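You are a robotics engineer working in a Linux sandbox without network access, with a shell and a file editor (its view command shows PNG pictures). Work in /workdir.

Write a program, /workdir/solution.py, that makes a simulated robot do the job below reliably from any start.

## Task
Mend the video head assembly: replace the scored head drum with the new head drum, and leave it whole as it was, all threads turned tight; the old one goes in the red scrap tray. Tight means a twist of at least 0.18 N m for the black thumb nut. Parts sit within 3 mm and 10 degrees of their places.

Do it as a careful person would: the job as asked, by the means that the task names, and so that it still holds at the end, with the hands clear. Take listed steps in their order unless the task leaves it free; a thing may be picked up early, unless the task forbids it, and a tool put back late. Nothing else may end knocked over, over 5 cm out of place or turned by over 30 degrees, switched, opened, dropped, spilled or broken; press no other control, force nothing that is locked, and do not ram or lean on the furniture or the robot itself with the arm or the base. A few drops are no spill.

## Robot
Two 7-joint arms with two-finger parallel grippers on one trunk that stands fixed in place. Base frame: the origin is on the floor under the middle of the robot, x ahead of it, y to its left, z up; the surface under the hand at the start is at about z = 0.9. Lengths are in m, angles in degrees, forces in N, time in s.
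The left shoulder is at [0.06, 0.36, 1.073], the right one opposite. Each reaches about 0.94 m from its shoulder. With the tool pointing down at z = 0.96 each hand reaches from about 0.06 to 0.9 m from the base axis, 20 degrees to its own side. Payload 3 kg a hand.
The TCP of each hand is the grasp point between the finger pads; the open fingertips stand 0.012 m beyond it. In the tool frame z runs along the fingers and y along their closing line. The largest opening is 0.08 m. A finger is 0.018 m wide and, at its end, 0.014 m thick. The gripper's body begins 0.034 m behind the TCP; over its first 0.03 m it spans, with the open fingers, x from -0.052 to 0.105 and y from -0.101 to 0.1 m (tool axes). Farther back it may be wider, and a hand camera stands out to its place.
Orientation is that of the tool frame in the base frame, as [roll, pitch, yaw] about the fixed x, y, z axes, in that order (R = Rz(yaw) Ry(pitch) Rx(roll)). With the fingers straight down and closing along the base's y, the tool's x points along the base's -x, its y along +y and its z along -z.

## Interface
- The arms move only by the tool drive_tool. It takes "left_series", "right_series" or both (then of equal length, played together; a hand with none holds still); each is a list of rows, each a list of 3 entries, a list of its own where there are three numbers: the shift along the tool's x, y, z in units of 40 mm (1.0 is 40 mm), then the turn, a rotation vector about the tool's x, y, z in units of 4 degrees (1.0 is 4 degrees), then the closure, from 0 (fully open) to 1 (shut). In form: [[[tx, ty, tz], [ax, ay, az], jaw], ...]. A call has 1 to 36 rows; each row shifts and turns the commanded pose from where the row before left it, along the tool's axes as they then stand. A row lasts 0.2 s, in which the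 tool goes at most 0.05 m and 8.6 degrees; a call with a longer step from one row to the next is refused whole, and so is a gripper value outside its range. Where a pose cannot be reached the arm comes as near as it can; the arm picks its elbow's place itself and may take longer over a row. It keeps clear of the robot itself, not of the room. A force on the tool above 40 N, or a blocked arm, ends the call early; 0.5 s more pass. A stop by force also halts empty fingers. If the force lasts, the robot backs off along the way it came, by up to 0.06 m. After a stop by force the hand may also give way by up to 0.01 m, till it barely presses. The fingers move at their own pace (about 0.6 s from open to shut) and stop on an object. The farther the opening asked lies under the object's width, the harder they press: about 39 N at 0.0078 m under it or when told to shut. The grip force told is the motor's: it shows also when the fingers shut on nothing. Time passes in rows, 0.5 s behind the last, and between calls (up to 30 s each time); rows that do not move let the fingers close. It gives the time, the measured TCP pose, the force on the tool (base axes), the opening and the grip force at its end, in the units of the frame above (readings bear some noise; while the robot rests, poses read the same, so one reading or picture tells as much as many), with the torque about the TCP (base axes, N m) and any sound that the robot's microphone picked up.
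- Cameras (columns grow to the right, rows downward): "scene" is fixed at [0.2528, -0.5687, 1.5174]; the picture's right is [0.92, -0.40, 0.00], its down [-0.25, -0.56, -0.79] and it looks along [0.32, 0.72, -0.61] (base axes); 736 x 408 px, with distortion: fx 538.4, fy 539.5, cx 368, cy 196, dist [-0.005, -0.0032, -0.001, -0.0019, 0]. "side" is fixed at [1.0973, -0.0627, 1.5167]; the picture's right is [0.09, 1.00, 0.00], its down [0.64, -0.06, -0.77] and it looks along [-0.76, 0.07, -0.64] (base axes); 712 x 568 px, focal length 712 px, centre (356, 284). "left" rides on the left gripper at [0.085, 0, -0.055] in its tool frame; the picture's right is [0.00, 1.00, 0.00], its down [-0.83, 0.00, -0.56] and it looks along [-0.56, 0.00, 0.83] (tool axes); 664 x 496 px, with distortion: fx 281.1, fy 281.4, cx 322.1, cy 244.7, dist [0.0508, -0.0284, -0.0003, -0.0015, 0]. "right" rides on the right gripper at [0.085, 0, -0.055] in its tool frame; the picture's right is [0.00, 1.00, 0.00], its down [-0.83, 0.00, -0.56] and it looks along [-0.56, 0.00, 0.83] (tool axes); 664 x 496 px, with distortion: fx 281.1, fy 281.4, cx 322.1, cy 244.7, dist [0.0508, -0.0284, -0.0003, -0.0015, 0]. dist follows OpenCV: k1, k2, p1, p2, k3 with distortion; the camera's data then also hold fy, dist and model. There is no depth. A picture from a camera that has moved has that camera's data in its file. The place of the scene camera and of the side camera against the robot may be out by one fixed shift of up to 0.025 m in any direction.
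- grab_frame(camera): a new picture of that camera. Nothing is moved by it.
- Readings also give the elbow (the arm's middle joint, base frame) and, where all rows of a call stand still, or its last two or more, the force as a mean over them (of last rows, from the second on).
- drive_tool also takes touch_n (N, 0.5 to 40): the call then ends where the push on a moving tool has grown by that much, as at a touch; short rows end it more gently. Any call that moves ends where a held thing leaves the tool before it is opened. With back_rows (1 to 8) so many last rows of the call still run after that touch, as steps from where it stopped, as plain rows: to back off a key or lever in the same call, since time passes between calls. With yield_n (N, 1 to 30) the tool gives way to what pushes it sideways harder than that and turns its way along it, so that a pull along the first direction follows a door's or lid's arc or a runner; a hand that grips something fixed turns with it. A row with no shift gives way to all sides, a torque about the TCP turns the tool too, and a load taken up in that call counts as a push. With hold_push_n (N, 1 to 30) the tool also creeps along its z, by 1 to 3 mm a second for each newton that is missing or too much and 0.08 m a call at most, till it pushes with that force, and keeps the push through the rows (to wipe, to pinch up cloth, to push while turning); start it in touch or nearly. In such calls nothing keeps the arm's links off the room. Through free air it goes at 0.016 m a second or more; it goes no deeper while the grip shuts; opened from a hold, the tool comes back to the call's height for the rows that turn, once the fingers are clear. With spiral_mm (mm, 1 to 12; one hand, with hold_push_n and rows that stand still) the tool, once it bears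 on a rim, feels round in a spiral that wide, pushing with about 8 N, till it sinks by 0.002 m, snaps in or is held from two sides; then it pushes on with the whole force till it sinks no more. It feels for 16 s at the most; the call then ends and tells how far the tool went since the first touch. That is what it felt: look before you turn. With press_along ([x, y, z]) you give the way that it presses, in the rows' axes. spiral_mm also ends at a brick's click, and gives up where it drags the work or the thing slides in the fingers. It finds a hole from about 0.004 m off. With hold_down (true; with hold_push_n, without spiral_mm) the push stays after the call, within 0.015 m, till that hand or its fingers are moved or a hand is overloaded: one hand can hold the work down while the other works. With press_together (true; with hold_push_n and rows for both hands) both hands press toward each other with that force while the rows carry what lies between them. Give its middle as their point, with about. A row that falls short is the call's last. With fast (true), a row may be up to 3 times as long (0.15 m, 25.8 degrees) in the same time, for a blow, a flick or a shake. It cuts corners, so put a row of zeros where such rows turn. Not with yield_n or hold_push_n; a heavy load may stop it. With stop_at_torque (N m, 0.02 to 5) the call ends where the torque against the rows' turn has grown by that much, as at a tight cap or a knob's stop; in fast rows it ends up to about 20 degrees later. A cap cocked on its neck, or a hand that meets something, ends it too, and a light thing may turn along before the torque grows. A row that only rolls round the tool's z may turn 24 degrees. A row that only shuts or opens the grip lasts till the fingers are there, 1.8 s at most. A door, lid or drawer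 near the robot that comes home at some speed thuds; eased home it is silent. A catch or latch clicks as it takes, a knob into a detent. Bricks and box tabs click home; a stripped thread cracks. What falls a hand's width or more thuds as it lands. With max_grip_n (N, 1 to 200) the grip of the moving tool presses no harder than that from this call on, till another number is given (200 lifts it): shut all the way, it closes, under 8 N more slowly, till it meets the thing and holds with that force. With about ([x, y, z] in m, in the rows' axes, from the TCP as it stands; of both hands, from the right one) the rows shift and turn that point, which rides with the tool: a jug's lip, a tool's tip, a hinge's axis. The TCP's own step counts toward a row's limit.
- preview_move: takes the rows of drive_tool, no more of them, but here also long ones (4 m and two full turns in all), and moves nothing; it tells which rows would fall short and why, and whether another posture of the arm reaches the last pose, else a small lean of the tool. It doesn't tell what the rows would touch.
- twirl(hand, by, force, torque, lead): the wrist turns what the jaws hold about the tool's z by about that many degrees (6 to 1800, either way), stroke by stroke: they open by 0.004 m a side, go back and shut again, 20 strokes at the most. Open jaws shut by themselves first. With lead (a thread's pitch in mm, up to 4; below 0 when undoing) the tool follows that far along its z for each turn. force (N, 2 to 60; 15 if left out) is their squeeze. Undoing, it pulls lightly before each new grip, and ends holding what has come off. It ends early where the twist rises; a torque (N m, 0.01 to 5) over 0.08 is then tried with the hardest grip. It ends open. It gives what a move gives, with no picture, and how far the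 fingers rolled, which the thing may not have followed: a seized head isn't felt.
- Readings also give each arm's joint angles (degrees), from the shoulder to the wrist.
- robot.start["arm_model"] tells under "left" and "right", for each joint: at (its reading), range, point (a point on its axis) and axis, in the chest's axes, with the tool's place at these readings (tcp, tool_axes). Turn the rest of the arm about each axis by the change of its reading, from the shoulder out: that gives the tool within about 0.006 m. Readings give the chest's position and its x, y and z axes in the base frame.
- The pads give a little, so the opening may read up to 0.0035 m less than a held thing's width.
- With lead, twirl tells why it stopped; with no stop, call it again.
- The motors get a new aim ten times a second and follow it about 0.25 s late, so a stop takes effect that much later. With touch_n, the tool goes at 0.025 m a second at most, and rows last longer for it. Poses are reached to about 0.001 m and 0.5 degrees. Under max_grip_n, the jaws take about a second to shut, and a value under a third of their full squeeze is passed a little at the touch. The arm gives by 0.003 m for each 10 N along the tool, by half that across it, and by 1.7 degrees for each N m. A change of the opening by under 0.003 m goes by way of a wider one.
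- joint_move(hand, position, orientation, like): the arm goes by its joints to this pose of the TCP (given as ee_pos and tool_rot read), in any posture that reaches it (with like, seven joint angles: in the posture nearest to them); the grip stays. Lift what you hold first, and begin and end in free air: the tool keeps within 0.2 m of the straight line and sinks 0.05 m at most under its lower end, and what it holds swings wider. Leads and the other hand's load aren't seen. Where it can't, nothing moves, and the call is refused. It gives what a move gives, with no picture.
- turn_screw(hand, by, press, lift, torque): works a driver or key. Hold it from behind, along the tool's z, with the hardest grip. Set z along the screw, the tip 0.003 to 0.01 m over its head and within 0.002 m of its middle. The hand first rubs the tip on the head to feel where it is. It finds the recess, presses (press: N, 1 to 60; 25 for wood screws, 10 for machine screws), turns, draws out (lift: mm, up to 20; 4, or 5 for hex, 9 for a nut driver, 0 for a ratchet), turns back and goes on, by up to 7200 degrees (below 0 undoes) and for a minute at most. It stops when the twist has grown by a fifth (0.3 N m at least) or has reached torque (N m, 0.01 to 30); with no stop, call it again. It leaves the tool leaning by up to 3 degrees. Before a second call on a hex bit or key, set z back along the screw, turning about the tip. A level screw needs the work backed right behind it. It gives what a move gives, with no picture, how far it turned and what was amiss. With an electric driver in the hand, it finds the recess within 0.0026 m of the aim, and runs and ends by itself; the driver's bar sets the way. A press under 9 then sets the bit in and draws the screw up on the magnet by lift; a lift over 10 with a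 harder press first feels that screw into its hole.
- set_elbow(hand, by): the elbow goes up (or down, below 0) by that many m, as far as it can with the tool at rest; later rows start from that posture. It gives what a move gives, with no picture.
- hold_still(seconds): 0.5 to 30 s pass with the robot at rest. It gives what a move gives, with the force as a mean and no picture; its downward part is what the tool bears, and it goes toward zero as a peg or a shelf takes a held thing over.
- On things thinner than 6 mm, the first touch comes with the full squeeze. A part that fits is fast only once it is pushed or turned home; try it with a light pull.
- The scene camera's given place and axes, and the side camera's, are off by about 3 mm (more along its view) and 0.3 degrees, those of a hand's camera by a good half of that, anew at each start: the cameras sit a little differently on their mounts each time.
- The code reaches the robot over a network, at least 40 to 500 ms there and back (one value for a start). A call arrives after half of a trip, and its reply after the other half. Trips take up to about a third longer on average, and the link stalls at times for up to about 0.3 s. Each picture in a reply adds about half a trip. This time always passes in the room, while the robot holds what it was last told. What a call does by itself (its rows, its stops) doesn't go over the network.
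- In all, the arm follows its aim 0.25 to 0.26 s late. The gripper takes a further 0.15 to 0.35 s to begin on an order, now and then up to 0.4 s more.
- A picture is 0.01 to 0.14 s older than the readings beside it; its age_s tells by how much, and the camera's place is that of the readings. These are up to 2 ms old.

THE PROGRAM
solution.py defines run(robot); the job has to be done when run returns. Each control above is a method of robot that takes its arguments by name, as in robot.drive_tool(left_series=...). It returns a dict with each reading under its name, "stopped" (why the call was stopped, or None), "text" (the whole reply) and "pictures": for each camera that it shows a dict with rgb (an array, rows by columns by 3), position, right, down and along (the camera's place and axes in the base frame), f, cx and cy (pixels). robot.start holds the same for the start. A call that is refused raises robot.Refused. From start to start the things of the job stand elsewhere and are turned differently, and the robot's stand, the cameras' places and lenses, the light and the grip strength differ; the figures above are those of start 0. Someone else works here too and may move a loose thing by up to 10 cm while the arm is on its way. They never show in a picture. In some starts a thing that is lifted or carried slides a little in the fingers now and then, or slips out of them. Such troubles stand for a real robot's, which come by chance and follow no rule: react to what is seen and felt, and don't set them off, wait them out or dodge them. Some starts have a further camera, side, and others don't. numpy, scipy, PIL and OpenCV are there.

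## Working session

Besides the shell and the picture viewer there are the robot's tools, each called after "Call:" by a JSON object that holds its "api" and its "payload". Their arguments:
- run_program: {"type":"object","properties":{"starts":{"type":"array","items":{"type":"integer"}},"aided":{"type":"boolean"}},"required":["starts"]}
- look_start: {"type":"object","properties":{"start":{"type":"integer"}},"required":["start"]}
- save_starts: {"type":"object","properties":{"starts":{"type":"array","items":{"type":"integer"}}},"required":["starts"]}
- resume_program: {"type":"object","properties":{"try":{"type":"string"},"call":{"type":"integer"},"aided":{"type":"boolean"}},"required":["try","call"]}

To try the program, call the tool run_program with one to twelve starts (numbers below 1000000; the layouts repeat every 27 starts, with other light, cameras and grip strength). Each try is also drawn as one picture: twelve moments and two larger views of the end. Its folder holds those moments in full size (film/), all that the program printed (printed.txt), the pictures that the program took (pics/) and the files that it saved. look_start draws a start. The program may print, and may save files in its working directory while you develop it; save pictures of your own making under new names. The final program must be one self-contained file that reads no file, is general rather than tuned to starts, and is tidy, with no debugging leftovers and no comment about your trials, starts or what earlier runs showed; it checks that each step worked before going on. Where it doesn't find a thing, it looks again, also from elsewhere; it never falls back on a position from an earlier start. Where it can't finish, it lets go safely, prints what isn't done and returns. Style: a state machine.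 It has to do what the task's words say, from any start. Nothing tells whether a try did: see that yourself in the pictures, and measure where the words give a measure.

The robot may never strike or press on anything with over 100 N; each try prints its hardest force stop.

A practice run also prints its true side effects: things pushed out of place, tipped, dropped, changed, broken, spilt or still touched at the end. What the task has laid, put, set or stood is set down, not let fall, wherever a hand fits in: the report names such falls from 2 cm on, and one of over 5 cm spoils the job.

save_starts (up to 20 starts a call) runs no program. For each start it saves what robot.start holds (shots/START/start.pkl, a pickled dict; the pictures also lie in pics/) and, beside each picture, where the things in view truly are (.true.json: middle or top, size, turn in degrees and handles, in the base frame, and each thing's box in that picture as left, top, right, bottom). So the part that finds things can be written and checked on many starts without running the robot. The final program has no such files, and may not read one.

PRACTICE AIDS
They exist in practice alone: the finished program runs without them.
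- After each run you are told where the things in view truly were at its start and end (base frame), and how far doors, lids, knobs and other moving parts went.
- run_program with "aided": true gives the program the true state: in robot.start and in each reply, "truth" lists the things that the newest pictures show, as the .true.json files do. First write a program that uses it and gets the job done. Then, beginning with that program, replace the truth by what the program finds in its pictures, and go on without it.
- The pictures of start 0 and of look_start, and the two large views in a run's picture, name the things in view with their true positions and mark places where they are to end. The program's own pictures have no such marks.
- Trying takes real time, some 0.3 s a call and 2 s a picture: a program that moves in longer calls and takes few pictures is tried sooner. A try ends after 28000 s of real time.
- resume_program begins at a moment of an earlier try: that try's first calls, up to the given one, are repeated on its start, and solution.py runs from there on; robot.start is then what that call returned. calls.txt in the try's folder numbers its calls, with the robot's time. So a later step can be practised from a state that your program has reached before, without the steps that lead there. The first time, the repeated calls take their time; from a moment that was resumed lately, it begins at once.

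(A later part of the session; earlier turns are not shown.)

```bash
cd /workdir && ls && wc -l src/*.py && cat build.sh && cat src/e_job.py
```

```text
an.py
build.sh
cams.py
crop.py
dev
ed.py
exp_head.py
final.py
final_v1.py
fing.py
lg.py
mont.py
ov.py
pics
rec.py
runs
shots
slips.py
solution.py
src
src_v1
src_v2
src_v3
start0
summ.py
tw.py
v
  249 src/a_things.py
  388 src/b_sight.py
  114 src/c_room.py
  200 src/d_arm.py
  984 src/e_job.py
 1935 total
cd /workdir; cat src/a_things.py src/b_sight.py src/c_room.py src/d_arm.py src/e_job.py > final.py
if [ "$1" = final ]; then cp final.py solution.py; else cat final.py dev/debug.py $2 > solution.py; fi
# -------------------------------------------------------------------------------- the job

GRASP = 0.0155              # the TCP's height over the foot of a part that it holds
HOVER = 0.045               # how far over its goal the hand stops to look
OVERVIEW = BENCH + 0.145    # the TCP's height for looking at the stand or the tray
TRAY_FLOOR, PLATE = 0.004, 0.018
PITCH = 1.25                # of the spindle's thread, in mm
TIGHT = 0.25                # N m that the thumb nut must bear; well over the 0.18 asked
BINDING = 0.15              # N m at which the loose nut counts as binding
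NUT_RISE = 0.0075           # how far over its seat the nut meets the thread
TILTS = (0, 5, -5, 10, -10, 15, -15, 20, -20, 25, -25)
SLIDES = [Pose(np.array([x, 0, z]), Rotation.from_euler("y", lean, degrees=True).as_matrix())
          for x, z, lean in product((0, -0.006, 0.006), (0, -0.005, 0.005), (0, -12, 12, -24, 24))]
RELAY = 3.0                 # the cost of putting a part down to take it anew
HEMMED_IN = 10.0            # the cost of a grasp at which the part is first fetched out
BLOCKED = 60.0              # the cost at which the hand would surely run into something
ATTEMPTS = 14               # for one step; three times as many for the whole job
SURVEY = [[(0.56, 0.16, 1.15, 0), (0.70, 0.16, 1.13, 0)],
          [(0.72, 0.26, 1.12, -80), (0.62, 0.40, 1.14, 0)],
          [(0.50, 0.20, 1.14, 40), (0.72, 0.16, 1.14, 80)]]
SEARCH = [(0, 0, 1.06), (0, 0, 1.14), (0, 0.22, 1.14), (0, -0.22, 1.14), (0.2, 0, 1.12)]


class Unfinished(Exception):
    """The job cannot be carried on."""


@dataclass
class Stance:
    """A pose of one tool, with the cost that ranks it."""
    arm: Arm
    position: np.ndarray
    yaw: float
    tilt: float
    cost: float = 0.0

    @property
    def pose(self):
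        return Pose(self.position, tool_rotation(self.yaw, self.tilt))


class Repair:
    """The state machine. Each state is a method that returns the next state."""

    def __init__(self, robot):
        self.robot = robot
        readings = dict(robot.start)
        self.arms = [Arm(robot, name, readings) for name in SIDE]
        self.arm = None
        self.room = Room()
        things = make_things()
        self.things = list(things.values())
        self.stand, self.tray = things["stand"], things["tray"]
        self.old, self.new = things["old"], things["new"]
        self.flywheel, self.nut, self.brush = things["flywheel"], things["nut"], things["brush"]
        self.steps = [(self.brush, "bench"), (self.nut, "bench"), (self.flywheel, "bench"),
                      (self.old, "tray"), (self.new, "stand"), (self.flywheel, "stand"),
                      (self.nut, "stand"), (self.brush, "stand")]
        self.setbacks = 0       # in the present step
        self.spare = 3 * ATTEMPTS
        self.misfits = 0        # with the present grasp
        self.shunned = []       # stances at which the hand met something
        self.refitted = []      # parts that were taken off again as they looked wrong

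    def run(self):
        state = self.survey
        while state:
            try:
                state = state()
            except (Setback, self.robot.Refused) as setback:
                print(f"Trying again: {setback}")
                self.setbacks, self.spare = self.setbacks + 1, self.spare - 1
                state = self.choose if self.setbacks < ATTEMPTS and self.spare else self.give_up
            except Unfinished as reason:
                print(f"Stopping: {reason}")
                state = self.give_up

    @property
    def part(self):
        return self.steps[0][0]

    @property
    def goal(self):
        return self.steps[0][1]

    # States

    def survey(self):
        """Looks over the bench with both hands until stand, tray and new drum are found."""
        wanted = [self.stand, self.tray, self.new]
        for stops in SURVEY:
            views = [view for stop in stops for view in self.look_with_both(*stop)]
            for thing in [thing for thing in wanted if thing.pose is None]:
                pose = self.seek(thing, views, (0.7, 0), 0.45)
                if pose:
                    self.put(thing, self.keyed(thing, pose, views) or pose)
                    self.room.forget(thing)
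            if all(thing.pose for thing in wanted):
                self.room.find_edge(self.stand.pose.position)
                return self.choose
        raise Unfinished("not found: " + ", ".join(t.name for t in wanted if t.pose is None))

    def choose(self):
        """Picks what the first open step needs next."""
        if not all(thing.pose for thing in self.things):
            return self.survey
        if self.arm and self.arm.wound_up and not self.arm.part:
            self.rest(self.arm)
        if any(thing.place == "lost" for thing in self.things):
            return self.find
        if not self.steps:
            return self.inspect
        if self.part.place == self.goal and not self.part.askew:
            self.steps.pop(0)
            self.setbacks, self.shunned = 0, []
            return self.choose
        if self.part.place == "stand":
            return self.take_off
        if self.part.place != "hand":
            return self.pick_up
        if self.goal == "bench" or self.part.askew:
            return self.park
        if self.misfits > 1 or not self.delivery(self.part, self.arm, self.arm.hold):
            return self.regrasp
        return self.scrap if self.goal == "tray" else self.install

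    def find(self):
        """Searches from above and from several sides for what is not where it was."""
        thing = next(thing for thing in self.things if thing.place == "lost")
        last = thing.pose.position
        holding = [arm for arm in self.arms if arm.part]
        arm = self.use(holding[0] if holding else self.nearest_arm(last))
        if thing.seat and not arm.calibrated:
            return self.calibrate
        if not arm.part:
            arm.open(WIDE)
        ruled_out = []
        for x, y, height in SEARCH:
            centre = np.r_[last[:2] + (x, y), height]
            if (self.trace(thing, centre, ruled_out) if thing.seat
                    else self.spot(thing, self.look_around(centre), centre, 0.35)):
                return self.choose
        raise Unfinished(f"the {thing.name} is not to be found")

    def calibrate(self):
        """Finds how the camera sits on the hand, from views of the stand from three sides."""
        arm, stand = self.arm, self.stand
        arm.open(WIDE)
        views = self.look_around(np.r_[stand.pose.position[:2], OVERVIEW])
        self.locate(stand, views[1])
        match = fit(self.model(stand), stand.pose, views, calibrate=True)
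        if match.share < CONVINCING:
            raise Setback("the views of the stand do not agree")
        arm.mount[:], arm.calibrated = match.mount, True
        self.put(stand, match.pose)
        return self.choose

    def take_off(self):
        """Takes the topmost part off the stand."""
        stance = self.grasp_for(self.part)
        if not self.use(stance.arm).calibrated:
            return self.calibrate
        self.seize(stance, self.stand)
        if self.part is self.nut:
            self.unscrew()
        self.draw_up(BENCH + SPINDLE_TOP + GRASP + 0.01)
        return self.choose

    def pick_up(self):
        """Lifts the part from where it lies, or has it dragged out if it is hemmed in."""
        part, stance = self.part, self.grasp_for(self.part)
        if not self.use(stance.arm).calibrated:
            return self.calibrate
        if not part.askew and stance.cost > HEMMED_IN:
            if self.setbacks % 3 < 2 and self.way_out(part)[0].cost < HEMMED_IN:
                return self.nudge
            part.askew = True
            return self.pick_up
        if part.askew and (stance.cost > 3 * HEMMED_IN or any(
                span(other.position - stance.position) < 0.03 for other in self.shunned)):
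            if self.way_out(part)[0].cost < BLOCKED:
                return self.nudge
        if stance.cost > BLOCKED:
            part.place = "lost"
            raise Setback(f"the fingers cannot get at the {part.name}")
        self.seize(stance, part)
        if part.askew:
            self.draw_up(self.arm.position[2] + HOVER)
        else:
            self.arm.rise(self.arm.position[2] + HOVER)
        return self.choose

    def nudge(self):
        """Drags a part that the fingers cannot get around into the open, under their tips."""
        stance, shift = self.way_out(self.part)
        arm = self.use(stance.arm)
        arm.shut()
        self.travel(stance, HOVER)
        self.part.place, self.shunned = "lost", []
        if arm.move(stance.position - 0.006 * UP, step=0.003, touch_n=3):
            arm.press(4, arm.rows([(arm.position + shift, arm.yaw, arm.tilt)], 0.003), touch_n=12)
        arm.rise(stance.position[2] + HOVER)
        raise Setback(f"the {self.part.name} was hemmed in")

    def park(self):
        """Sets the held part down on a free stretch of the bench, as upright as can be."""
        part, stance = self.arm.part, self.parking()
        self.travel(stance, HOVER)
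        if not part.askew and self.has_slid(self.look()):
            stance = self.parking()
            self.travel(stance, HOVER)
        self.set_down(stance, "bench")
        if part.askew:
            part.place = "lost"
            raise Setback(f"the {part.name} lay askew and needs another look")
        self.locate(part, self.look())
        return self.choose

    def regrasp(self):
        """Sets down a part that cannot get to its goal as it is held."""
        self.park()
        raise Setback(f"the {self.part.name} needs another grasp")

    def scrap(self):
        """Sets the old drum down in the middle of the tray."""
        arm = self.arm
        self.travel(self.delivery(self.old, arm, arm.hold), HOVER)
        self.set_down(self.aim(self.tray), "tray")
        self.locate(self.old, self.look())
        return self.choose

    def install(self):
        """Puts the held part on its spindle or post and makes it fast."""
        part, arm = self.part, self.arm
        entry = SPINDLE_TOP - part.seat[2]
        self.travel(self.delivery(part, arm, arm.hold), entry + 0.03)
        stance = self.aim(self.stand)
        try:
            self.thread_on(stance, entry)
        except Setback:
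            self.misfits += 1
            if arm.part:
                arm.rise(stance.position[2] + entry + 0.012, step=0.004)
            raise
        fast = part is not self.nut or self.screw_on(stance)
        self.let_go("stand")
        if not fast:
            self.steps.insert(0, (part, "bench"))
            raise Setback("the thumb nut does not turn home")
        return self.confirm

    def confirm(self):
        """Checks by sight that the part sits at its place, and has it refitted once if not."""
        part, stand, views = self.part, self.stand, []
        for turn in (None, -90, 90):
            views.append(self.look_at(stand.pose.position, turn, OVERVIEW) if turn else self.look())
            self.locate(stand, views[-1])
            if self.sits_on_stand(part, views):
                return self.choose
        if part in self.refitted:
            print(f"The {part.name} was felt to be at its seat, but could not be seen there.")
            return self.choose
        self.refitted.append(part)
        self.steps.insert(0, (part, "bench"))
        raise Setback(f"the {part.name} does not look seated")

    def inspect(self):
        """Makes sure that the old drum still lies in the tray, and takes the hands away."""
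        self.use(self.nearest_arm(self.tray.pose.position)).open(WIDE)
        view = self.look_at(self.tray.pose.position, 0, OVERVIEW)
        self.spot(self.tray, [view], self.tray.pose.position, 0.15)
        self.locate(self.old, view)
        if not self.in_tray(self.old.pose.position):
            self.old.place = "bench"
            self.steps.append((self.old, "tray"))
            raise Setback("the scored drum is not in the tray")
        self.rest(self.arm)
        print("Done: the new drum is in, the nut is tight and the scored drum lies in the tray.")
        return None

    def give_up(self):
        """Puts down what is held, takes the hands away and tells what is left to do."""
        self.steps.insert(0, (None, "bench"))
        for release in (self.park, self.park, self.lay_down, self.lay_down):
            try:
                if self.arm and self.arm.part:
                    release()
                for arm in self.arms:
                    self.rest(arm)
                break
            except (Setback, Unfinished, self.robot.Refused) as reason:
                print(f"While withdrawing: {reason}")
        left = [f"{part.name} to the {goal}" for part, goal in self.steps[1:]]
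        print("Not done: " + (", ".join(left) or "the last check"))
        return None

    # What is where

    def model(self, thing):
        """The shapes of a thing; those of the stand with all that sits on it."""
        riders = [part for part in self.things if part.place == "stand" and thing is self.stand]
        return thing.shapes + [shape.raised(part.seat[2], part.seat[0])
                               for part in riders for shape in part.shapes]

    def seat(self, part):
        return self.stand.pose.carrying(Pose.upright(part.seat))

    def put(self, thing, pose):
        thing.pose = pose
        if thing is self.stand:
            for part in self.things:
                if part.place == "stand":
                    part.pose = self.seat(part)

    def standing(self, *apart):
        return [thing for thing in self.things
                if thing.pose and thing.place not in ("hand", "lost") and thing not in apart]

    def vacant(self, pose, thing):
        """Whether a pose is over the bench, and neither the hub nor another part is there."""
        middle = pose.to_base(thing.middle)
        if thing.seat and self.stand.pose:
            own = self.stand.pose.to_own(middle)
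            if HUB.beyond(own) < 0 and own[2] < HUB.high:
                return False
        return middle[0] > self.room.edge and not any(
            np.linalg.norm(other.pose.to_base(other.middle) - middle) < 0.011
            for other in self.standing(thing) if thing.seat and other.seat)

    def keyed(self, thing, pose, views):
        """The pose with the yaw that matters for fitting the thing; None if that is not seen."""
< truncated lines 368-721 >
...sfinite(cost[best]):
            return None
        return Stance(arm, positions[best], yaws[best], tilts[best], cost[best])

    def landing(self):
        """Where the bench is, in the tool's frame, when the held part is set down as nearly
        upright as the hand allows."""
        arm = self.arm
        tools = tool_rotation(0, np.arange(-65, 36))
        ups = tools[:, 2].T
        load, hand = ((points @ ups).min(axis=0) for points in (arm.load(), hand_points(0)))
        fall = np.maximum(load - hand, 0)
        best = np.argmin(arm.part.disarray(ups.T @ arm.hold.rotation) + 50 * fall)
        tool = Pose(np.zeros(3), tools[best])
        middle = tool.carrying(arm.hold).to_base(arm.part.middle)
        return Pose.upright([*middle[:2], min(load[best], hand[best])]).relative(tool)

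    def tightness(self, part, spots, heights):
        """A cost for leaving a part at spots: near other things, or near the bench's edge."""
        return (30 * np.maximum(0.07 + part.width / 2 - Room.space(heights > 0, spots), 0)
                + 15 * np.maximum(0.12 - Room.space(heights > 0.04, spots), 0)
                + (50 if part.askew else 20) * np.maximum(self.room.edge + 0.08 - spots[:, 0], 0))

    def parking(self):
        """The stance that sets the held part down at the best free spot; turned aside if it is
        to be taken in another way."""
        arm, part = self.arm, self.arm.part
        turn = 60 * (self.goal != "bench" or part.askew)
        heights = self.room.heights(self.standing())
        spots = self.room.ground[::4, ::4].reshape(-1, 3)
        target = self.tray if self.goal == "tray" else self.stand
        taker = self.nearest_arm(target.pose.position)
        far = np.maximum(span(spots - taker.shoulder), span(spots - arm.shoulder))
        cost = (self.tightness(part, spots, heights) + 60 * np.maximum(far - 0.75, 0)
                + 3 * span(spots - target.pose.position))
        cost[Room.space(heights > 0, spots) < part.width / 2 + 0.01] = np.inf
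        cost[spots[:, 0] < self.room.edge + 0.04] = np.inf
        crowding = crowding_of(heights)
        points = np.vstack([hand_points(self.clearance(part)), arm.load()])
        landing, headings = self.landing(), arm.yaw + np.arange(-360, 361, 15)
        stances = []
        for k in np.argsort(cost)[:80]:
            positions, yaws, tilts = self.stances_for(landing, spots[k] + 0.001 * UP, headings)
            total = (cost[k] + self.rank(arm, positions, yaws, tilts, points, crowding, HOVER)
                     + (0.012 if turn else 0.004) * np.abs(np.abs(yaws - arm.yaw) - turn))
            best = total.argmin()
            stances.append(Stance(arm, positions[best], yaws[best], tilts[best], total[best]))
        best = min(stances, key=lambda stance: stance.cost)
        if not np.isfinite(best.cost):
            raise Unfinished(f"there is no room for the {part.name}")
        return best

    # Moving

    def use(self, arm):
        """Makes an arm the working one, with the other out of its way."""
        for other in self.arms:
            if other is not arm:
                self.rest(other)
        self.arm, arm.resting = arm, False
        return arm

    def rest(self, arm):
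        if not arm.resting:
            wound_up = arm.wound_up
            arm.rise(BENCH + 0.17, step=0.03)
            arm.move(np.array([0.42, 0.48 * arm.side, 1.09]), 0, 0)
            arm.resting = True
            if wound_up:
                arm.unwind()

    def route(self, arm, corners, end, roof):
        """Tool poses (x, y, z, yaw, tilt) by way of corners, as low over everything as is safe."""
        start = np.r_[arm.position, arm.yaw, arm.tilt]
        corners = np.array([start[:2], *corners, end[:2]])
        gone = np.cumsum(np.r_[0, span(np.diff(corners, axis=0)) + 1e-6])
        count = int(max(gone[-1] / 0.016, span(end[3:] - start[3:]) / ROW_TURN)) + 2
        way = np.linspace(start, end, count)
        for axis in (0, 1):
            way[:, axis] = np.interp(np.linspace(0, gone[-1], count), gone, corners[:, axis])
        points = np.vstack([hand_points(arm.opening), arm.load()])
        points = arm.body(points, way[:, :3], way[:, 3], way[:, 4])
        needed = way[:, 2] + np.max(BENCH + Room.at(roof, points) - points[..., 2], axis=1)
        needed = np.maximum(needed, BENCH + GRASP + HOVER)
        needed[[0, -1]] = np.maximum(needed[[0, -1]], way[[0, -1], 2])
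        needed = np.maximum(needed, np.maximum(np.r_[needed[1:], 0], np.r_[0, needed[:-1]]))
        way[:, 2] = np.minimum(np.maximum.accumulate(needed),
                               np.maximum.accumulate(needed[::-1])[::-1])
        way[:, 2] = np.maximum(way[:, 2], min(start[2], end[2]))
        return way

    def exposure(self, arm, way, roof):
        """A cost for carrying a part far, high up, over other things, by the bench's edge or
        over the gap between post and spindle, where no finger could follow it."""
        gap = self.stand.pose.to_base([0.75 * POST, 0, 0])
        risk = (way[:, 2] - BENCH - 0.045 + 0.02 * (Room.at(roof, way) > 0)
                + 0.1 * (span(way[:, :3] - gap) < 0.04)
                + 0.05 * (way[:, 0] < self.room.edge + 0.08)
                + (arm.stretch(way[:, :3], way[:, 3], way[:, 4]) > REACH))
        return span(np.diff(way, axis=0)) @ risk[1:]

    def travel(self, stance, hover=0.0):
        """Goes to a point over a stance; with a part, around what is tall rather than over it."""
        arm = stance.arm
        end = np.r_[stance.position + hover * UP, stance.yaw, stance.tilt]
        margins = (0.02, 0.012) if arm.part else (0.028, 0.018)
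        roof = Room.widened(self.room.heights(self.standing()), *margins)
        detours = [[self.stand.pose.to_base(turned(angle)[:, 0] * radius)[:2]]
                   for radius in (0.09, 0.13) for angle in range(0, 360, 30) if arm.part]
        way = min((self.route(arm, corners, end, roof) for corners in [[]] + detours),
                  key=lambda way: self.exposure(arm, way, roof))
        arm.rise(way[0, 2], step=0.03)
        poses = [(arm.within_reach(pose[:3], *pose[3:]), *pose[3:]) for pose in way[1:]]
        if arm.drive(arm.rows(poses)):
            raise Setback(f"the {arm.name} hand met something on its way")
        goal = arm.within_reach(end[:3], stance.yaw, stance.tilt)
        if np.linalg.norm(arm.position - goal) > 0.004:
            arm.move(goal, stance.yaw, stance.tilt, step=0.02)
        if hover and np.linalg.norm(arm.position - goal) > 0.01:
            self.shunned.append(stance)
            raise Setback(f"the {arm.name} hand does not get there")

    # Handling

    def seize(self, stance, landmark):
        """Closes the fingers on the part, guided by fresh views of the landmark."""
        arm, part = stance.arm, self.part
        arm.open(self.clearance(part))
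        self.travel(stance, max(HOVER, BENCH + 0.135 - stance.position[2])
                    if landmark is self.stand else HOVER)
        if part.askew:
            part.place = "lost"
            self.approach(stance)
        else:
            stance = self.approach_by_sight(stance, part, landmark)
        arm.settle(stance.position, stance.yaw, stance.tilt)
        arm.shut()
        x, y, z = arm.pose.to_own(part.pose.to_base(part.hull)).T
        between = y[(np.abs(x) < 0.0105) & (z < 0.012)]
        widths = [part.width] + ([np.ptp(between)] if part.askew and len(between) else [])
        if not max(min(widths) - 0.005, 0.008) < arm.opening < max(widths) + 0.003:
            arm.open(self.clearance(part))
            arm.rise(stance.position[2] + HOVER)
            part.place = "lost"
            raise Setback(f"the fingers did not close on the {part.name}")
        self.note_hold(part)

    def note_hold(self, part):
        arm = self.arm
        arm.part, arm.hold, part.place = part, part.pose.relative(arm.pose), "hand"
        arm.hold.position[1] -= arm.hold.to_base(part.middle)[1]
        arm.girth, self.misfits = min(arm.opening, part.width), 0

    def approach_by_sight(self, stance, part, landmark):
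        """Comes down to a part; gives the stance as the views on the way have corrected it."""
        before = part.pose
        self.locate(landmark, self.look())
        turn = wrap(part.pose.yaw - before.yaw) if part in (self.brush, self.new) else 0
        if abs(turn) > 12:
            raise Setback(f"the {part.name} has turned")
        stance = replace(stance, position=part.pose.position + GRASP * UP, yaw=stance.yaw + turn)
        self.approach(stance)
        if landmark is part and self.setbacks % 4 < 3:
            try:
                self.locate(part, self.look())
            except Setback:
                stance.arm.rise(stance.position[2] + HOVER)
                raise
        return replace(stance, position=part.pose.position + GRASP * UP)

    def approach(self, stance):
        """Comes straight down to a stance, ready to stop at a touch."""
        arm, yaw, tilt = stance.arm, stance.yaw, stance.tilt
        above = np.r_[stance.position[:2], min(arm.position[2], stance.position[2] + 0.035)]
        arm.move(arm.within_reach(above, yaw, tilt), yaw, tilt, step=0.015)
        if arm.move(stance.position, yaw, tilt, step=0.005, touch_n=5):
            self.shunned.append(stance)
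            if self.part.place == "bench":
                self.part.place = "lost"
            arm.rise(stance.position[2] + HOVER)
            raise Setback(f"the {arm.name} hand met something on its way down")

    def draw_up(self, height):
        """Lifts the held part slowly to a height, and lets go if it is held fast."""
        arm = self.arm
        if arm.rise(height, step=0.004, touch_n=15):
            self.shunned.append(Stance(arm, arm.position, arm.yaw, arm.tilt))
            self.let_go("lost" if self.part.askew else "stand")
            raise Setback(f"the {self.part.name} does not come off")

    def set_down(self, stance, place):
        """Lowers the held part until it bears on the bench or in the tray, and lets go."""
        arm, part = self.arm, self.arm.part
        arm.settle(np.r_[stance.position[:2], arm.position[2]], stance.yaw, stance.tilt, 0.002)
        touched = arm.move(stance.position + 0.008 * UP, step=0.005, touch_n=4)
        touched = touched or arm.move(stance.position - 0.009 * UP, step=0.002, touch_n=3)
        early = arm.position[2] - stance.position[2] > 0.006 + 0.002 * len(self.shunned)
        if early or not touched:
            self.shunned.append(stance)
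            if place == "bench":
                self.room.block(stance.position)
            arm.rise(stance.position[2] + HOVER)
            raise Setback(f"the {part.name} does not come to rest there")
        if not part.askew:
            foot = part.pose.position
            part.pose = Pose.upright([*foot[:2], self.level_at(foot)], part.pose.yaw)
        self.let_go(place)

    def lay_down(self):
        """Lowers the held part on to whatever is under it, and lets go."""
        self.arm.move(np.r_[self.arm.position[:2], BENCH], step=0.005, touch_n=4)
        self.let_go("bench")

    def let_go(self, place):
        arm, part = self.arm, self.arm.part or self.part
        arm.open(part.width + 0.012)
        part.place = place
        if place == "stand":
            part.pose = self.seat(part)
        if part.askew:
            arm.move(arm.pose.to_base([0, 0, -0.025]), step=0.005)
        arm.rise(BENCH + 0.135 if place == "stand" else arm.position[2] + HOVER, step=0.012)

    def thread_on(self, stance, entry):
        """Lowers the held part over its spindle or post, feeling for the hole if need be."""
        arm, part = self.arm, self.part

        def gap():
            return arm.position[2] - stance.position[2]

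        arm.settle(stance.position + (entry + 0.004) * UP, stance.yaw, stance.tilt)
        arm.move(stance.position + (entry - 0.006) * UP, step=0.002, touch_n=3)
        if gap() > entry - 0.003:
            arm.press(8 if part is self.brush else 5, spiral_mm=min(4 + 2 * self.setbacks, 8))
        if gap() > entry - 0.003:
            raise Setback(f"the {part.name} does not find its hole")
        arm.sink(12 if part is self.brush else 6)
        for turn in (8, -8, 16, -16, 24, -24) if part is self.new else ():
            if gap() > 0.003:
                rows = arm.rows([(arm.position, arm.yaw + (stance.yaw + turn - arm.yaw) * k / 8,
                                  arm.tilt) for k in range(1, 9)])
                arm.press(4, rows, stop_at_torque=0.1)
        if abs(gap() - NUT_RISE * (part is self.nut)) > 0.003:
            raise Setback(f"the {part.name} does not go down to its seat")

    def twirl(self, by, **options):
        arm = self.arm
        arm.part = None
        stopped = arm.call("twirl", hand=arm.name, by=float(by), lead=float(np.sign(by) * PITCH),
                           force=HARD_GRIP, **options)
        arm.jaw = 1 - arm.opening / WIDE
        return stopped or ""

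    def unscrew(self):
        """Turns the nut until it is off its thread and in the fingers. Once loosened it is not
        forced: where it binds, it is first turned back in a little."""
        arm, nut = self.arm, self.nut
        hold, nut.place = arm.hold, "stand"
        for call in range(7):
            stopped = self.twirl(-1080, torque=BINDING) if call else self.twirl(-540)
            if "come off" in stopped:
                arm.shut()
                arm.hold = Pose(hold.position * UP, hold.rotation)
                arm.part, nut.place = nut, "hand"
                return
            if stopped:
                self.twirl(135, torque=BINDING)
        self.let_go("stand")
        raise Setback("the thumb nut does not come off its thread")

    def screw_on(self, stance):
        """Turns the nut down; tells whether it ends at its seat and tight."""
        arm = self.arm
        self.nut.place = "stand"
        for _ in range(5):
            height = arm.position[2]
            stopped = self.twirl(1080, torque=0.2)
            if (stopped or arm.position[2] > height - 0.0015) and self.tighten(stance):
                return arm.position[2] - stance.position[2] < 0.004
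        return False

    def tighten(self, stance):
        """Turns the nut on in small steps; tells whether it bears the twist at a standstill."""
        arm = self.arm
        place = arm.position
        arm.open(self.nut.width + 0.014)
        arm.move(place, stance.yaw + 30, 0)
        arm.settle(place, stance.yaw + 30, 0)
        arm.shut(HARD_GRIP)
        for _ in range(30):
            arm.drive([[[0, 0, 0], [0, 0, 0.5], 1.0]] + arm.still(2))
            twist = arm.reading("ft_torque")[2]
            if twist > TIGHT:
                print(f"The thumb nut bears {twist:.2f} N m.")
                return True
        return False


def run(robot):
    Repair(robot).run()
```

```bash
cd /workdir && sed -n 345,690p src/e_job.py
```

```text
                thing.place = "lost"
                raise Setback(f"the {thing.name} is not where it was")
            self.put(thing, self.keyed(thing, match.pose, [view])
                     or Pose.upright(match.pose.position, before.yaw))
        if span(thing.pose.position - before.position) > 0.012:
            raise Setback(f"the {thing.name} has moved")

    def follow(self, thing, views):
        """Notes where an upright thing is now, if the views happen to show it."""
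        shapes = self.model(thing)
        match = fit(shapes, thing.pose, views)
        if match.shown < (100 if thing.seat else 200):
            return
        pose = match.share < PLAIN and self.seek(thing, views, thing.pose.position, 0.15)
        if pose:
            match = max(match, fit(shapes, pose, views), key=lambda match: match.support)
        if match.share > (PLAIN if thing.seat else CONVINCING):
            self.put(thing, match.pose)

    def level_at(self, points, inset=0.0):
        """The height of what bears a part at points: the tray, the stand's plate or the bench."""
        tray, plate = (thing.shapes[0].beyond(thing.pose.to_own(points)) < -inset
                       for thing in (self.tray, self.stand))
        return BENCH + TRAY_FLOOR * tray + PLATE * plate

    def in_tray(self, point):
        return self.tray.shapes[0].beyond(self.tray.pose.to_own(point)) < 0

    def spot(self, thing, views, centre, radius):
        """Searches views for an upright thing and notes its place; tells whether it was found."""
        pose = self.seek(thing, views, centre, radius)
        if pose is None:
            return False
        if thing.seat and self.in_tray(pose.position):
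            raised = Pose(pose.position + TRAY_FLOOR * UP, pose.rotation)
            pose = fit(thing.shapes, raised, views).pose
        if thing.place == "lost":
            thing.place = "bench"
        self.put(thing, self.keyed(thing, pose, views) or pose)
        return True

    def trace(self, part, centre, ruled_out):
        """Searches around a point for a part that may have fallen; tells whether it was found."""
        roof = Room.widened(self.room.heights(self.standing(), 0.012), 0.03)
        hull, guesses = part.hull, [part.pose]

        def allowed(pose):
            middle, points = pose.to_base(part.middle), pose.to_base(hull)
            return (np.all(points[:, 2] > self.level_at(points, 0.006) - 0.008)
                    and points[:, 2].min() < BENCH + Room.at(roof, middle) + 0.015
                    and all(span(middle - point) > 0.015 for point in ruled_out)
                    and self.vacant(pose, part))

        for radius in (0.3, 0.04):
            views = self.look_around(centre)
            for thing in self.standing():
                if thing.place == "bench" and not thing.askew:
                    self.follow(thing, views)
            for view in views:
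                view.screen = view.screen or (self.model(self.stand)[2:], self.stand.pose, 0)
            near = span(self.room.ground - centre) < radius
            spots = np.vstack([self.room.ground[near & (height < roof + 0.04)] + height * UP
                               for height in np.arange(0.006, 0.115, 0.005)])
            match = search_fallen(part, views, spots, allowed, guesses)
            if not match:
                break
            middle = match.pose.to_base(part.middle)
            expected = part.askew and span(middle - part.pose.position) < 0.025
            proof = min(part.proof, LIKELY) if expected or self.in_tray(middle) else part.proof
            if match.share > max(proof, PLAIN * (radius > 0.1)) and span(middle - centre) < 0.04:
                self.note_lie(part, match, views)
                return True
            centre, guesses = middle + 0.14 * UP, [match.pose]
        if radius < 0.1:
            ruled_out.append(centre)
        return False

    def note_lie(self, part, match, views):
        """Notes how a found part lies: on its spindle or post, flat and upright, or askew."""
        middle = match.pose.to_base(part.middle)
        offset = middle - self.seat(part).to_base(part.middle)
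        if span(offset) < 0.005 and abs(offset[2] - 0.004) < 0.009:
            if self.steps and self.goal == "stand":
                self.steps.insert(0, (part, "bench"))
            part.place, part.pose, part.askew = "stand", self.seat(part), False
            return
        level = self.level_at(middle)
        upright = Pose.upright([*middle[:2], level], match.pose.yaw)
        upended = upright.turned_about(part.height / 2 * UP, np.diag([1, -1, -1]))
        flat = max((fit(part.shapes, pose, views, reaches=(5, 3, 2))
                    for pose in (upright, upended)), key=lambda match: match.support)
        lies_flat = flat.found > 0.88 * match.found and flat.share > match.share - 0.1
        part.pose = (flat if lies_flat else match).pose
        if part.reversible and part.pose.lean > 90:
            part.turn_over()
        part.askew = not lies_flat or part.pose.lean > 90 or level == BENCH + PLATE
        scrapped = part is self.old and not part.askew and self.in_tray(middle)
        part.place = "tray" if scrapped else "bench"
        if not part.askew:
            part.pose = self.keyed(part, part.pose, views) or part.pose

    def sits_on_stand(self, part, views):
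        seat = self.seat(part)
        match = fit(part.shapes, seat, views, RAISED)
        return (match.share > CONVINCING
                and np.linalg.norm(match.pose.position - seat.position) < 0.003
                and (part is not self.brush or abs(wrap(match.pose.yaw - seat.yaw)) < 6))

    def has_slid(self, view):
        """Measures how the part lies in the fingers, and takes note if that has changed."""
        arm, part = self.arm, self.arm.part
        between = [View(view.picture, arm.mount, arm.opening + 0.014)]
        best = steady = fit(part.shapes, part.pose, between, RAISED, reaches=(4, 3, 2))
        if steady.share < 0.55:
            best = max((fit(part.shapes, arm.pose.carrying(slide.carrying(arm.hold)), between, FREE)
                        for slide in SLIDES), key=lambda match: match.found)
        slid = best.share > PLAIN and best.found > 1.4 * steady.found
        if slid:
            part.pose = best.pose
        if part is self.new and best.share > PLAIN:
            part.pose = hole_turn(best.pose, between) or part.pose
        arm.hold = part.pose.relative(arm.pose)
        return slid

    def aim(self, landmark):
        """The stance for delivering the held part, from a fresh view of it and its goal."""
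        arm, view = self.arm, self.look()
        self.has_slid(view)
        self.locate(landmark, view)
        stance = self.delivery(self.part, arm, arm.hold)
        if not stance or np.hypot(stance.yaw - arm.yaw, 2 * (stance.tilt - arm.tilt)) > 25:
            raise Setback(f"the {self.part.name} needs another approach")
        return stance

    # Looking

    def look(self):
        view = self.arm.look()
        self.room.carve(view)
        return view

    def look_with_both(self, x, y, z, yaw):
        """Views from a pose of the left tool and its mirror image for the right one."""
        rows = [arm.rows([([x, y * arm.side, z], yaw * arm.side, 0)]) for arm in self.arms]
        count = max(map(len, rows))
        for first in range(0, count, 36):
            self.arms[0].call("drive_tool", **{
                f"{arm.name}_series": (own + arm.still(count - len(own)))[first:first + 36]
                for arm, own in zip(self.arms, rows)})
        views = [arm.look() for arm in self.arms]
        for arm, view in zip(self.arms, views):
            arm.resting = False
            self.room.carve(view)
        return views

    def look_at(self, point, turn, height):
        """A view from over a point, with the tool turned against the arm's direction."""
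        arm = self.arm
        self.travel(Stance(arm, np.r_[point[:2], height], arm.bearing(point) + turn * arm.side, 0))
        return self.look()

    def look_around(self, point):
        """Views from three sides, with the tool at a point; from others after setbacks."""
        turns = np.array([-90, 0, 90]) - (0, 0, 40, 80)[self.setbacks % 4]
        if self.arm.side * (self.arm.yaw - self.arm.bearing(point)) > turns[1]:
            turns = turns[::-1]
        return [self.look_at(point, turn, point[2]) for turn in turns]

    # Planning

    def nearest_arm(self, point):
        return min(self.arms, key=lambda arm: span(point - arm.shoulder))

    def clearance(self, part):
        """How wide the fingers open to take or leave a part."""
        return part.width + 0.018

    def rank(self, arm, positions, yaws, tilts, points, crowding, hover):
        """The costs of tool poses: how crowded and how strained they are."""
        positions = np.broadcast_to(positions, (len(yaws), 3))
        cost = np.maximum(arm.strain(positions, yaws, tilts),
                          arm.strain(positions + hover * UP, yaws, tilts))
        for stance in self.shunned:
            same = (np.hypot(yaws - stance.yaw, tilts - stance.tilt) < 20) & (stance.arm is arm)
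            alike = np.abs(wrap(yaws - stance.yaw, 180)) < 25
            cost += (span(positions - stance.position) < 0.02) * (3 * same + 2 * alike)
        able = np.flatnonzero(np.isfinite(cost))
        for first in range(0, len(able), 1000):
            some = able[first:first + 1000]
            cost[some] += crowding(arm.body(points, positions[some], yaws[some], tilts[some]))
        return cost

    def upright_grasps(self, part):
        """Positions, yaws, tilts and costs of the tool for taking a part that stands upright."""
        turns = np.arange(-360, 361, 180 if part is self.brush else 10)
        upright = part is self.nut and "stand" in (part.place, self.goal)
        yaws, tilts = grid(part.pose.yaw + turns, TILTS[:1] if upright else TILTS)
        positions = np.tile(part.pose.position + GRASP * UP, (len(yaws), 1))
        return positions, yaws, tilts, np.abs(tilts) * (0.2 if part.place == "stand" else 0.1)

    def righting_grasps(self, part, crowding):
        """The same for a part that lies askew: the better a tilt of the hand rights it, the
        cheaper. The fingers may take it off its middle, and even by its corners."""
        axes = part.pose.rotation.T
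        level = axes[np.abs(axes[:, 2]).argmin() if part.period else 2]
        yaws, tilts = grid(np.arange(heading(level) % 6, 360, 6), range(-55, 31, 5))
        middle, tools = part.pose.to_base(part.middle), tool_rotation(yaws, tilts)
        hull = np.vstack([part.pose.to_base(part.hull) - middle - way_down * UP
                          for way_down in (0, 0.007, 0.014)]) @ tools
        hand = hand_points(self.clearance(part), part.width)
        tips = hand[hand[:, 2] > 0] @ tools.transpose(0, 2, 1)
        lowest = (hand @ tools[:, 2].T).min(axis=0)

        def awkwardness(offset):
            """The cost of having the part's middle at this point of the tool's frame."""
            positions = middle - tools @ offset
            x, y, z = np.moveaxis(hull + offset, -1, 0)
            beside = np.abs(y) - self.clearance(part) / 2
            in_the_way = ((np.abs(x) < 0.0105) & (beside > -0.003) & (beside < 0.018) & (z < 0.0135)
                          | (np.abs(x) < 0.027) & (z < -0.031))
            return (60 * np.linalg.norm(offset) + 10 * in_the_way.any(axis=1)
                    + crowding(tips + positions[:, None])
                    + np.where(positions[:, 2] + lowest > self.level_at(middle) + 0.001, 0, np.inf))

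        offsets = np.column_stack(grid((0, -0.004, 0.004, -0.008, 0.008, -0.0105, 0.0105), [0],
                                       np.arange(0, 0.013, 0.002)))
        awkward = np.column_stack([awkwardness(offset) for offset in offsets])
        positions = middle - np.einsum("nij,nj->ni", tools, offsets[awkward.argmin(axis=1)])
        closing = np.abs(tools[..., 1] @ part.pose.rotation)
        skew = np.arccos(np.minimum(1, closing.max(axis=1) if part.period
                                    else np.maximum(span(closing), closing[:, 2])))
        ups = tool_rotation(0, np.arange(-55, 31, 5))[:, 2] @ tools.transpose(0, 2, 1)
        cost = (awkward.min(axis=1) - crowding(tips + positions[:, None]) + 8 * skew
                + 0.005 * np.abs(tilts)
                + np.maximum(part.disarray(ups @ part.pose.rotation).min(axis=1), 0.75))
        return (np.vstack([positions] * 2), np.r_[yaws, yaws - 360], np.tile(tilts, 2),
                np.tile(cost, 2))

    def grasps(self, part):
        """The ways to take a part where it is, the cheapest first."""
        crowding = crowding_of(self.room.heights(self.standing(part)))
        *poses, own = (self.righting_grasps(part, crowding) if part.askew
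                       else self.upright_grasps(part))
        mounted = part.place == "stand"
        hover = SPINDLE_TOP - part.seat[2] + 0.005 if mounted else HOVER
        hand = hand_points(self.clearance(part), None if mounted else part.width)
        stances = []
        for arm in self.arms:
            cost = own + self.rank(arm, *poses, hand, crowding, hover)
            cost += 0.002 * np.abs(poses[1] - arm.yaw) if arm is self.arm else 1.0
            stances += [Stance(arm, *pose) for pose in zip(*poses, cost) if np.isfinite(pose[-1])]
        return sorted(stances, key=lambda stance: stance.cost)

    def grasp_for(self, part):
        """The best grasp, counting in whether the part gets to its goal with it."""
        stances = self.grasps(part)
        if not stances:
            part.place = "lost"
            raise Setback(f"the {part.name} is out of reach")
        hemmed_in = part.place == "bench" and stances[0].cost > HEMMED_IN
        if self.goal == "bench" or part.askew or hemmed_in:
            return stances[0]
        best, least = stances[0], stances[0].cost + RELAY + self.ease_of_goal(part)
        crowding = self.crowding_at_goal(part)
        for stance in stances:
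            if stance.cost > least:
                break
            end = self.delivery(part, stance.arm, part.pose.relative(stance.pose), crowding)
            if end and stance.cost + end.cost < least:
                best, least = stance, stance.cost + end.cost
        return best

    def way_out(self, part):
        """The stance with the fingertips on a part, and the shift that drags it into the open."""
        heights = self.room.heights(self.standing(part))
        crowding = crowding_of(heights)
        hull, middle = part.pose.to_base(part.hull), part.pose.to_base(part.middle)
        shifts = np.array([0.045 * turned(angle)[:, 0] for angle in range(0, 360, 15)])
        cost = (sum(crowding(hull + share * shifts[:, None]) for share in (0.25, 0.5, 0.75, 1))
                + 20 * self.tightness(part, middle + shifts, heights)
                + 2000 * np.maximum(self.room.edge + 0.05 - middle[0] - shifts[:, 0], 0))
        shift = shifts[cost.argmin()]
        yaws, tilts, x, y = grid(range(-360, 361, 15), (0, 15, -15, 30, -30, -45),
                                 (0, -0.008, 0.008), (0, -0.011, 0.011))
        tools, contacts = tool_rotation(yaws, tilts), np.c_[x, y, np.full(len(x), 0.012)]
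        lowest = (tilts == 0) | (x * tools[:, 2, 0] < 0)
        yaws, tilts, tools, contacts = (each[lowest] for each in (yaws, tilts, tools, contacts))
        top = hull[span(hull - middle) < 0.8 * part.width, 2].max() - 0.002
        positions = np.r_[middle[:2], top] - np.einsum("nij,nj->ni", tools, contacts)
        stances = []
        for arm in self.arms:
            cost = 0.08 * np.abs(tilts) + 40 * span(contacts) + (arm is not self.arm)
            for share in (0, 0.5, 1):
                cost += self.rank(arm, positions + share * shift, yaws, tilts, hand_points(0),
                                  crowding, HOVER)
            stances += [Stance(arm, *pose) for pose in zip(positions, yaws, tilts, cost)]
        return min(stances, key=lambda stance: stance.cost), shift

    def ease_of_goal(self, part):
        """The least cost at which any hand could deliver a part that it holds well."""
        crowding = self.crowding_at_goal(part)
        holds = [Pose.upright([0, 0, 0]).relative(Pose(GRASP * UP, tool_rotation(yaw, tilt)))
                 for yaw in (0, 180) for tilt in TILTS[:1 if part is self.nut else 7]]
        ends = [self.delivery(part, arm, hold, crowding) for arm in self.arms for hold in holds]
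        if not any(ends):
            raise Unfinished(f"the {self.goal} is out of reach")
        return min(end.cost for end in ends if end)

    def crowding_at_goal(self, part):
        return crowding_of(self.room.heights(self.standing(part, self.tray)))

    def stances_for(self, hold, foot, headings):
        """Positions, yaws and tilts of the tool that stand a held part upright at a point."""
        up = hold.rotation[:, 2]
        tilt = np.degrees(np.arctan2(-up[0], -up[2]))
        ahead = heading(tool_rotation(0, tilt) @ hold.rotation[:, 0])
        yaws = np.asarray(headings, float) - ahead
        tilts = np.full(len(yaws), tilt)
        return foot - tool_rotation(yaws, tilts) @ hold.position, yaws, tilts

    def delivery(self, part, arm, hold, crowding=None):
        """The best stance that brings a part held in this way to its goal, or None."""
        if self.goal == "tray":
            foot, hover = self.tray.pose.position + TRAY_FLOOR * UP, HOVER
            level = heading(tool_rotation(0) @ hold.rotation[:, 0])
            headings = self.tray.pose.yaw + level + np.arange(-495, 496, 90)
        else:
            foot, hover = self.seat(part).position, SPINDLE_TOP - part.seat[2] + 0.005
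            step = 360 if part in (self.new, self.brush) else 10
            headings = self.stand.pose.yaw + np.arange(-360, 361, step)
        positions, yaws, tilts = self.stances_for(hold, foot, headings)
        cost = self.rank(arm, positions, yaws, tilts, hand_points(self.clearance(part)),
                         crowding or self.crowding_at_goal(part), hover)
        cost += np.abs(tilts) * (0.5 if self.goal == "stand" and part is not self.brush else 0.1)
        if part is self.flywheel:
            cost += 0.5 * (np.abs(wrap(headings - self.stand.pose.yaw)) > 1)
        if part is self.nut and (abs(tilts[0]) > 3 or span(hold.position) > 0.002):
            return None
        order = cost + 0.002 * np.abs(yaws - arm.yaw)
        best = order.argmin()
        if cost[best] > (np.inf if self.goal == "tray" else 8) or not np.isfinite(cost[best]):
            return None
        return Stance(arm, positions[best], yaws[best], tilts[best], cost[best])

    def landing(self):
        """Where the bench is, in the tool's frame, when the held part is set down as nearly
```

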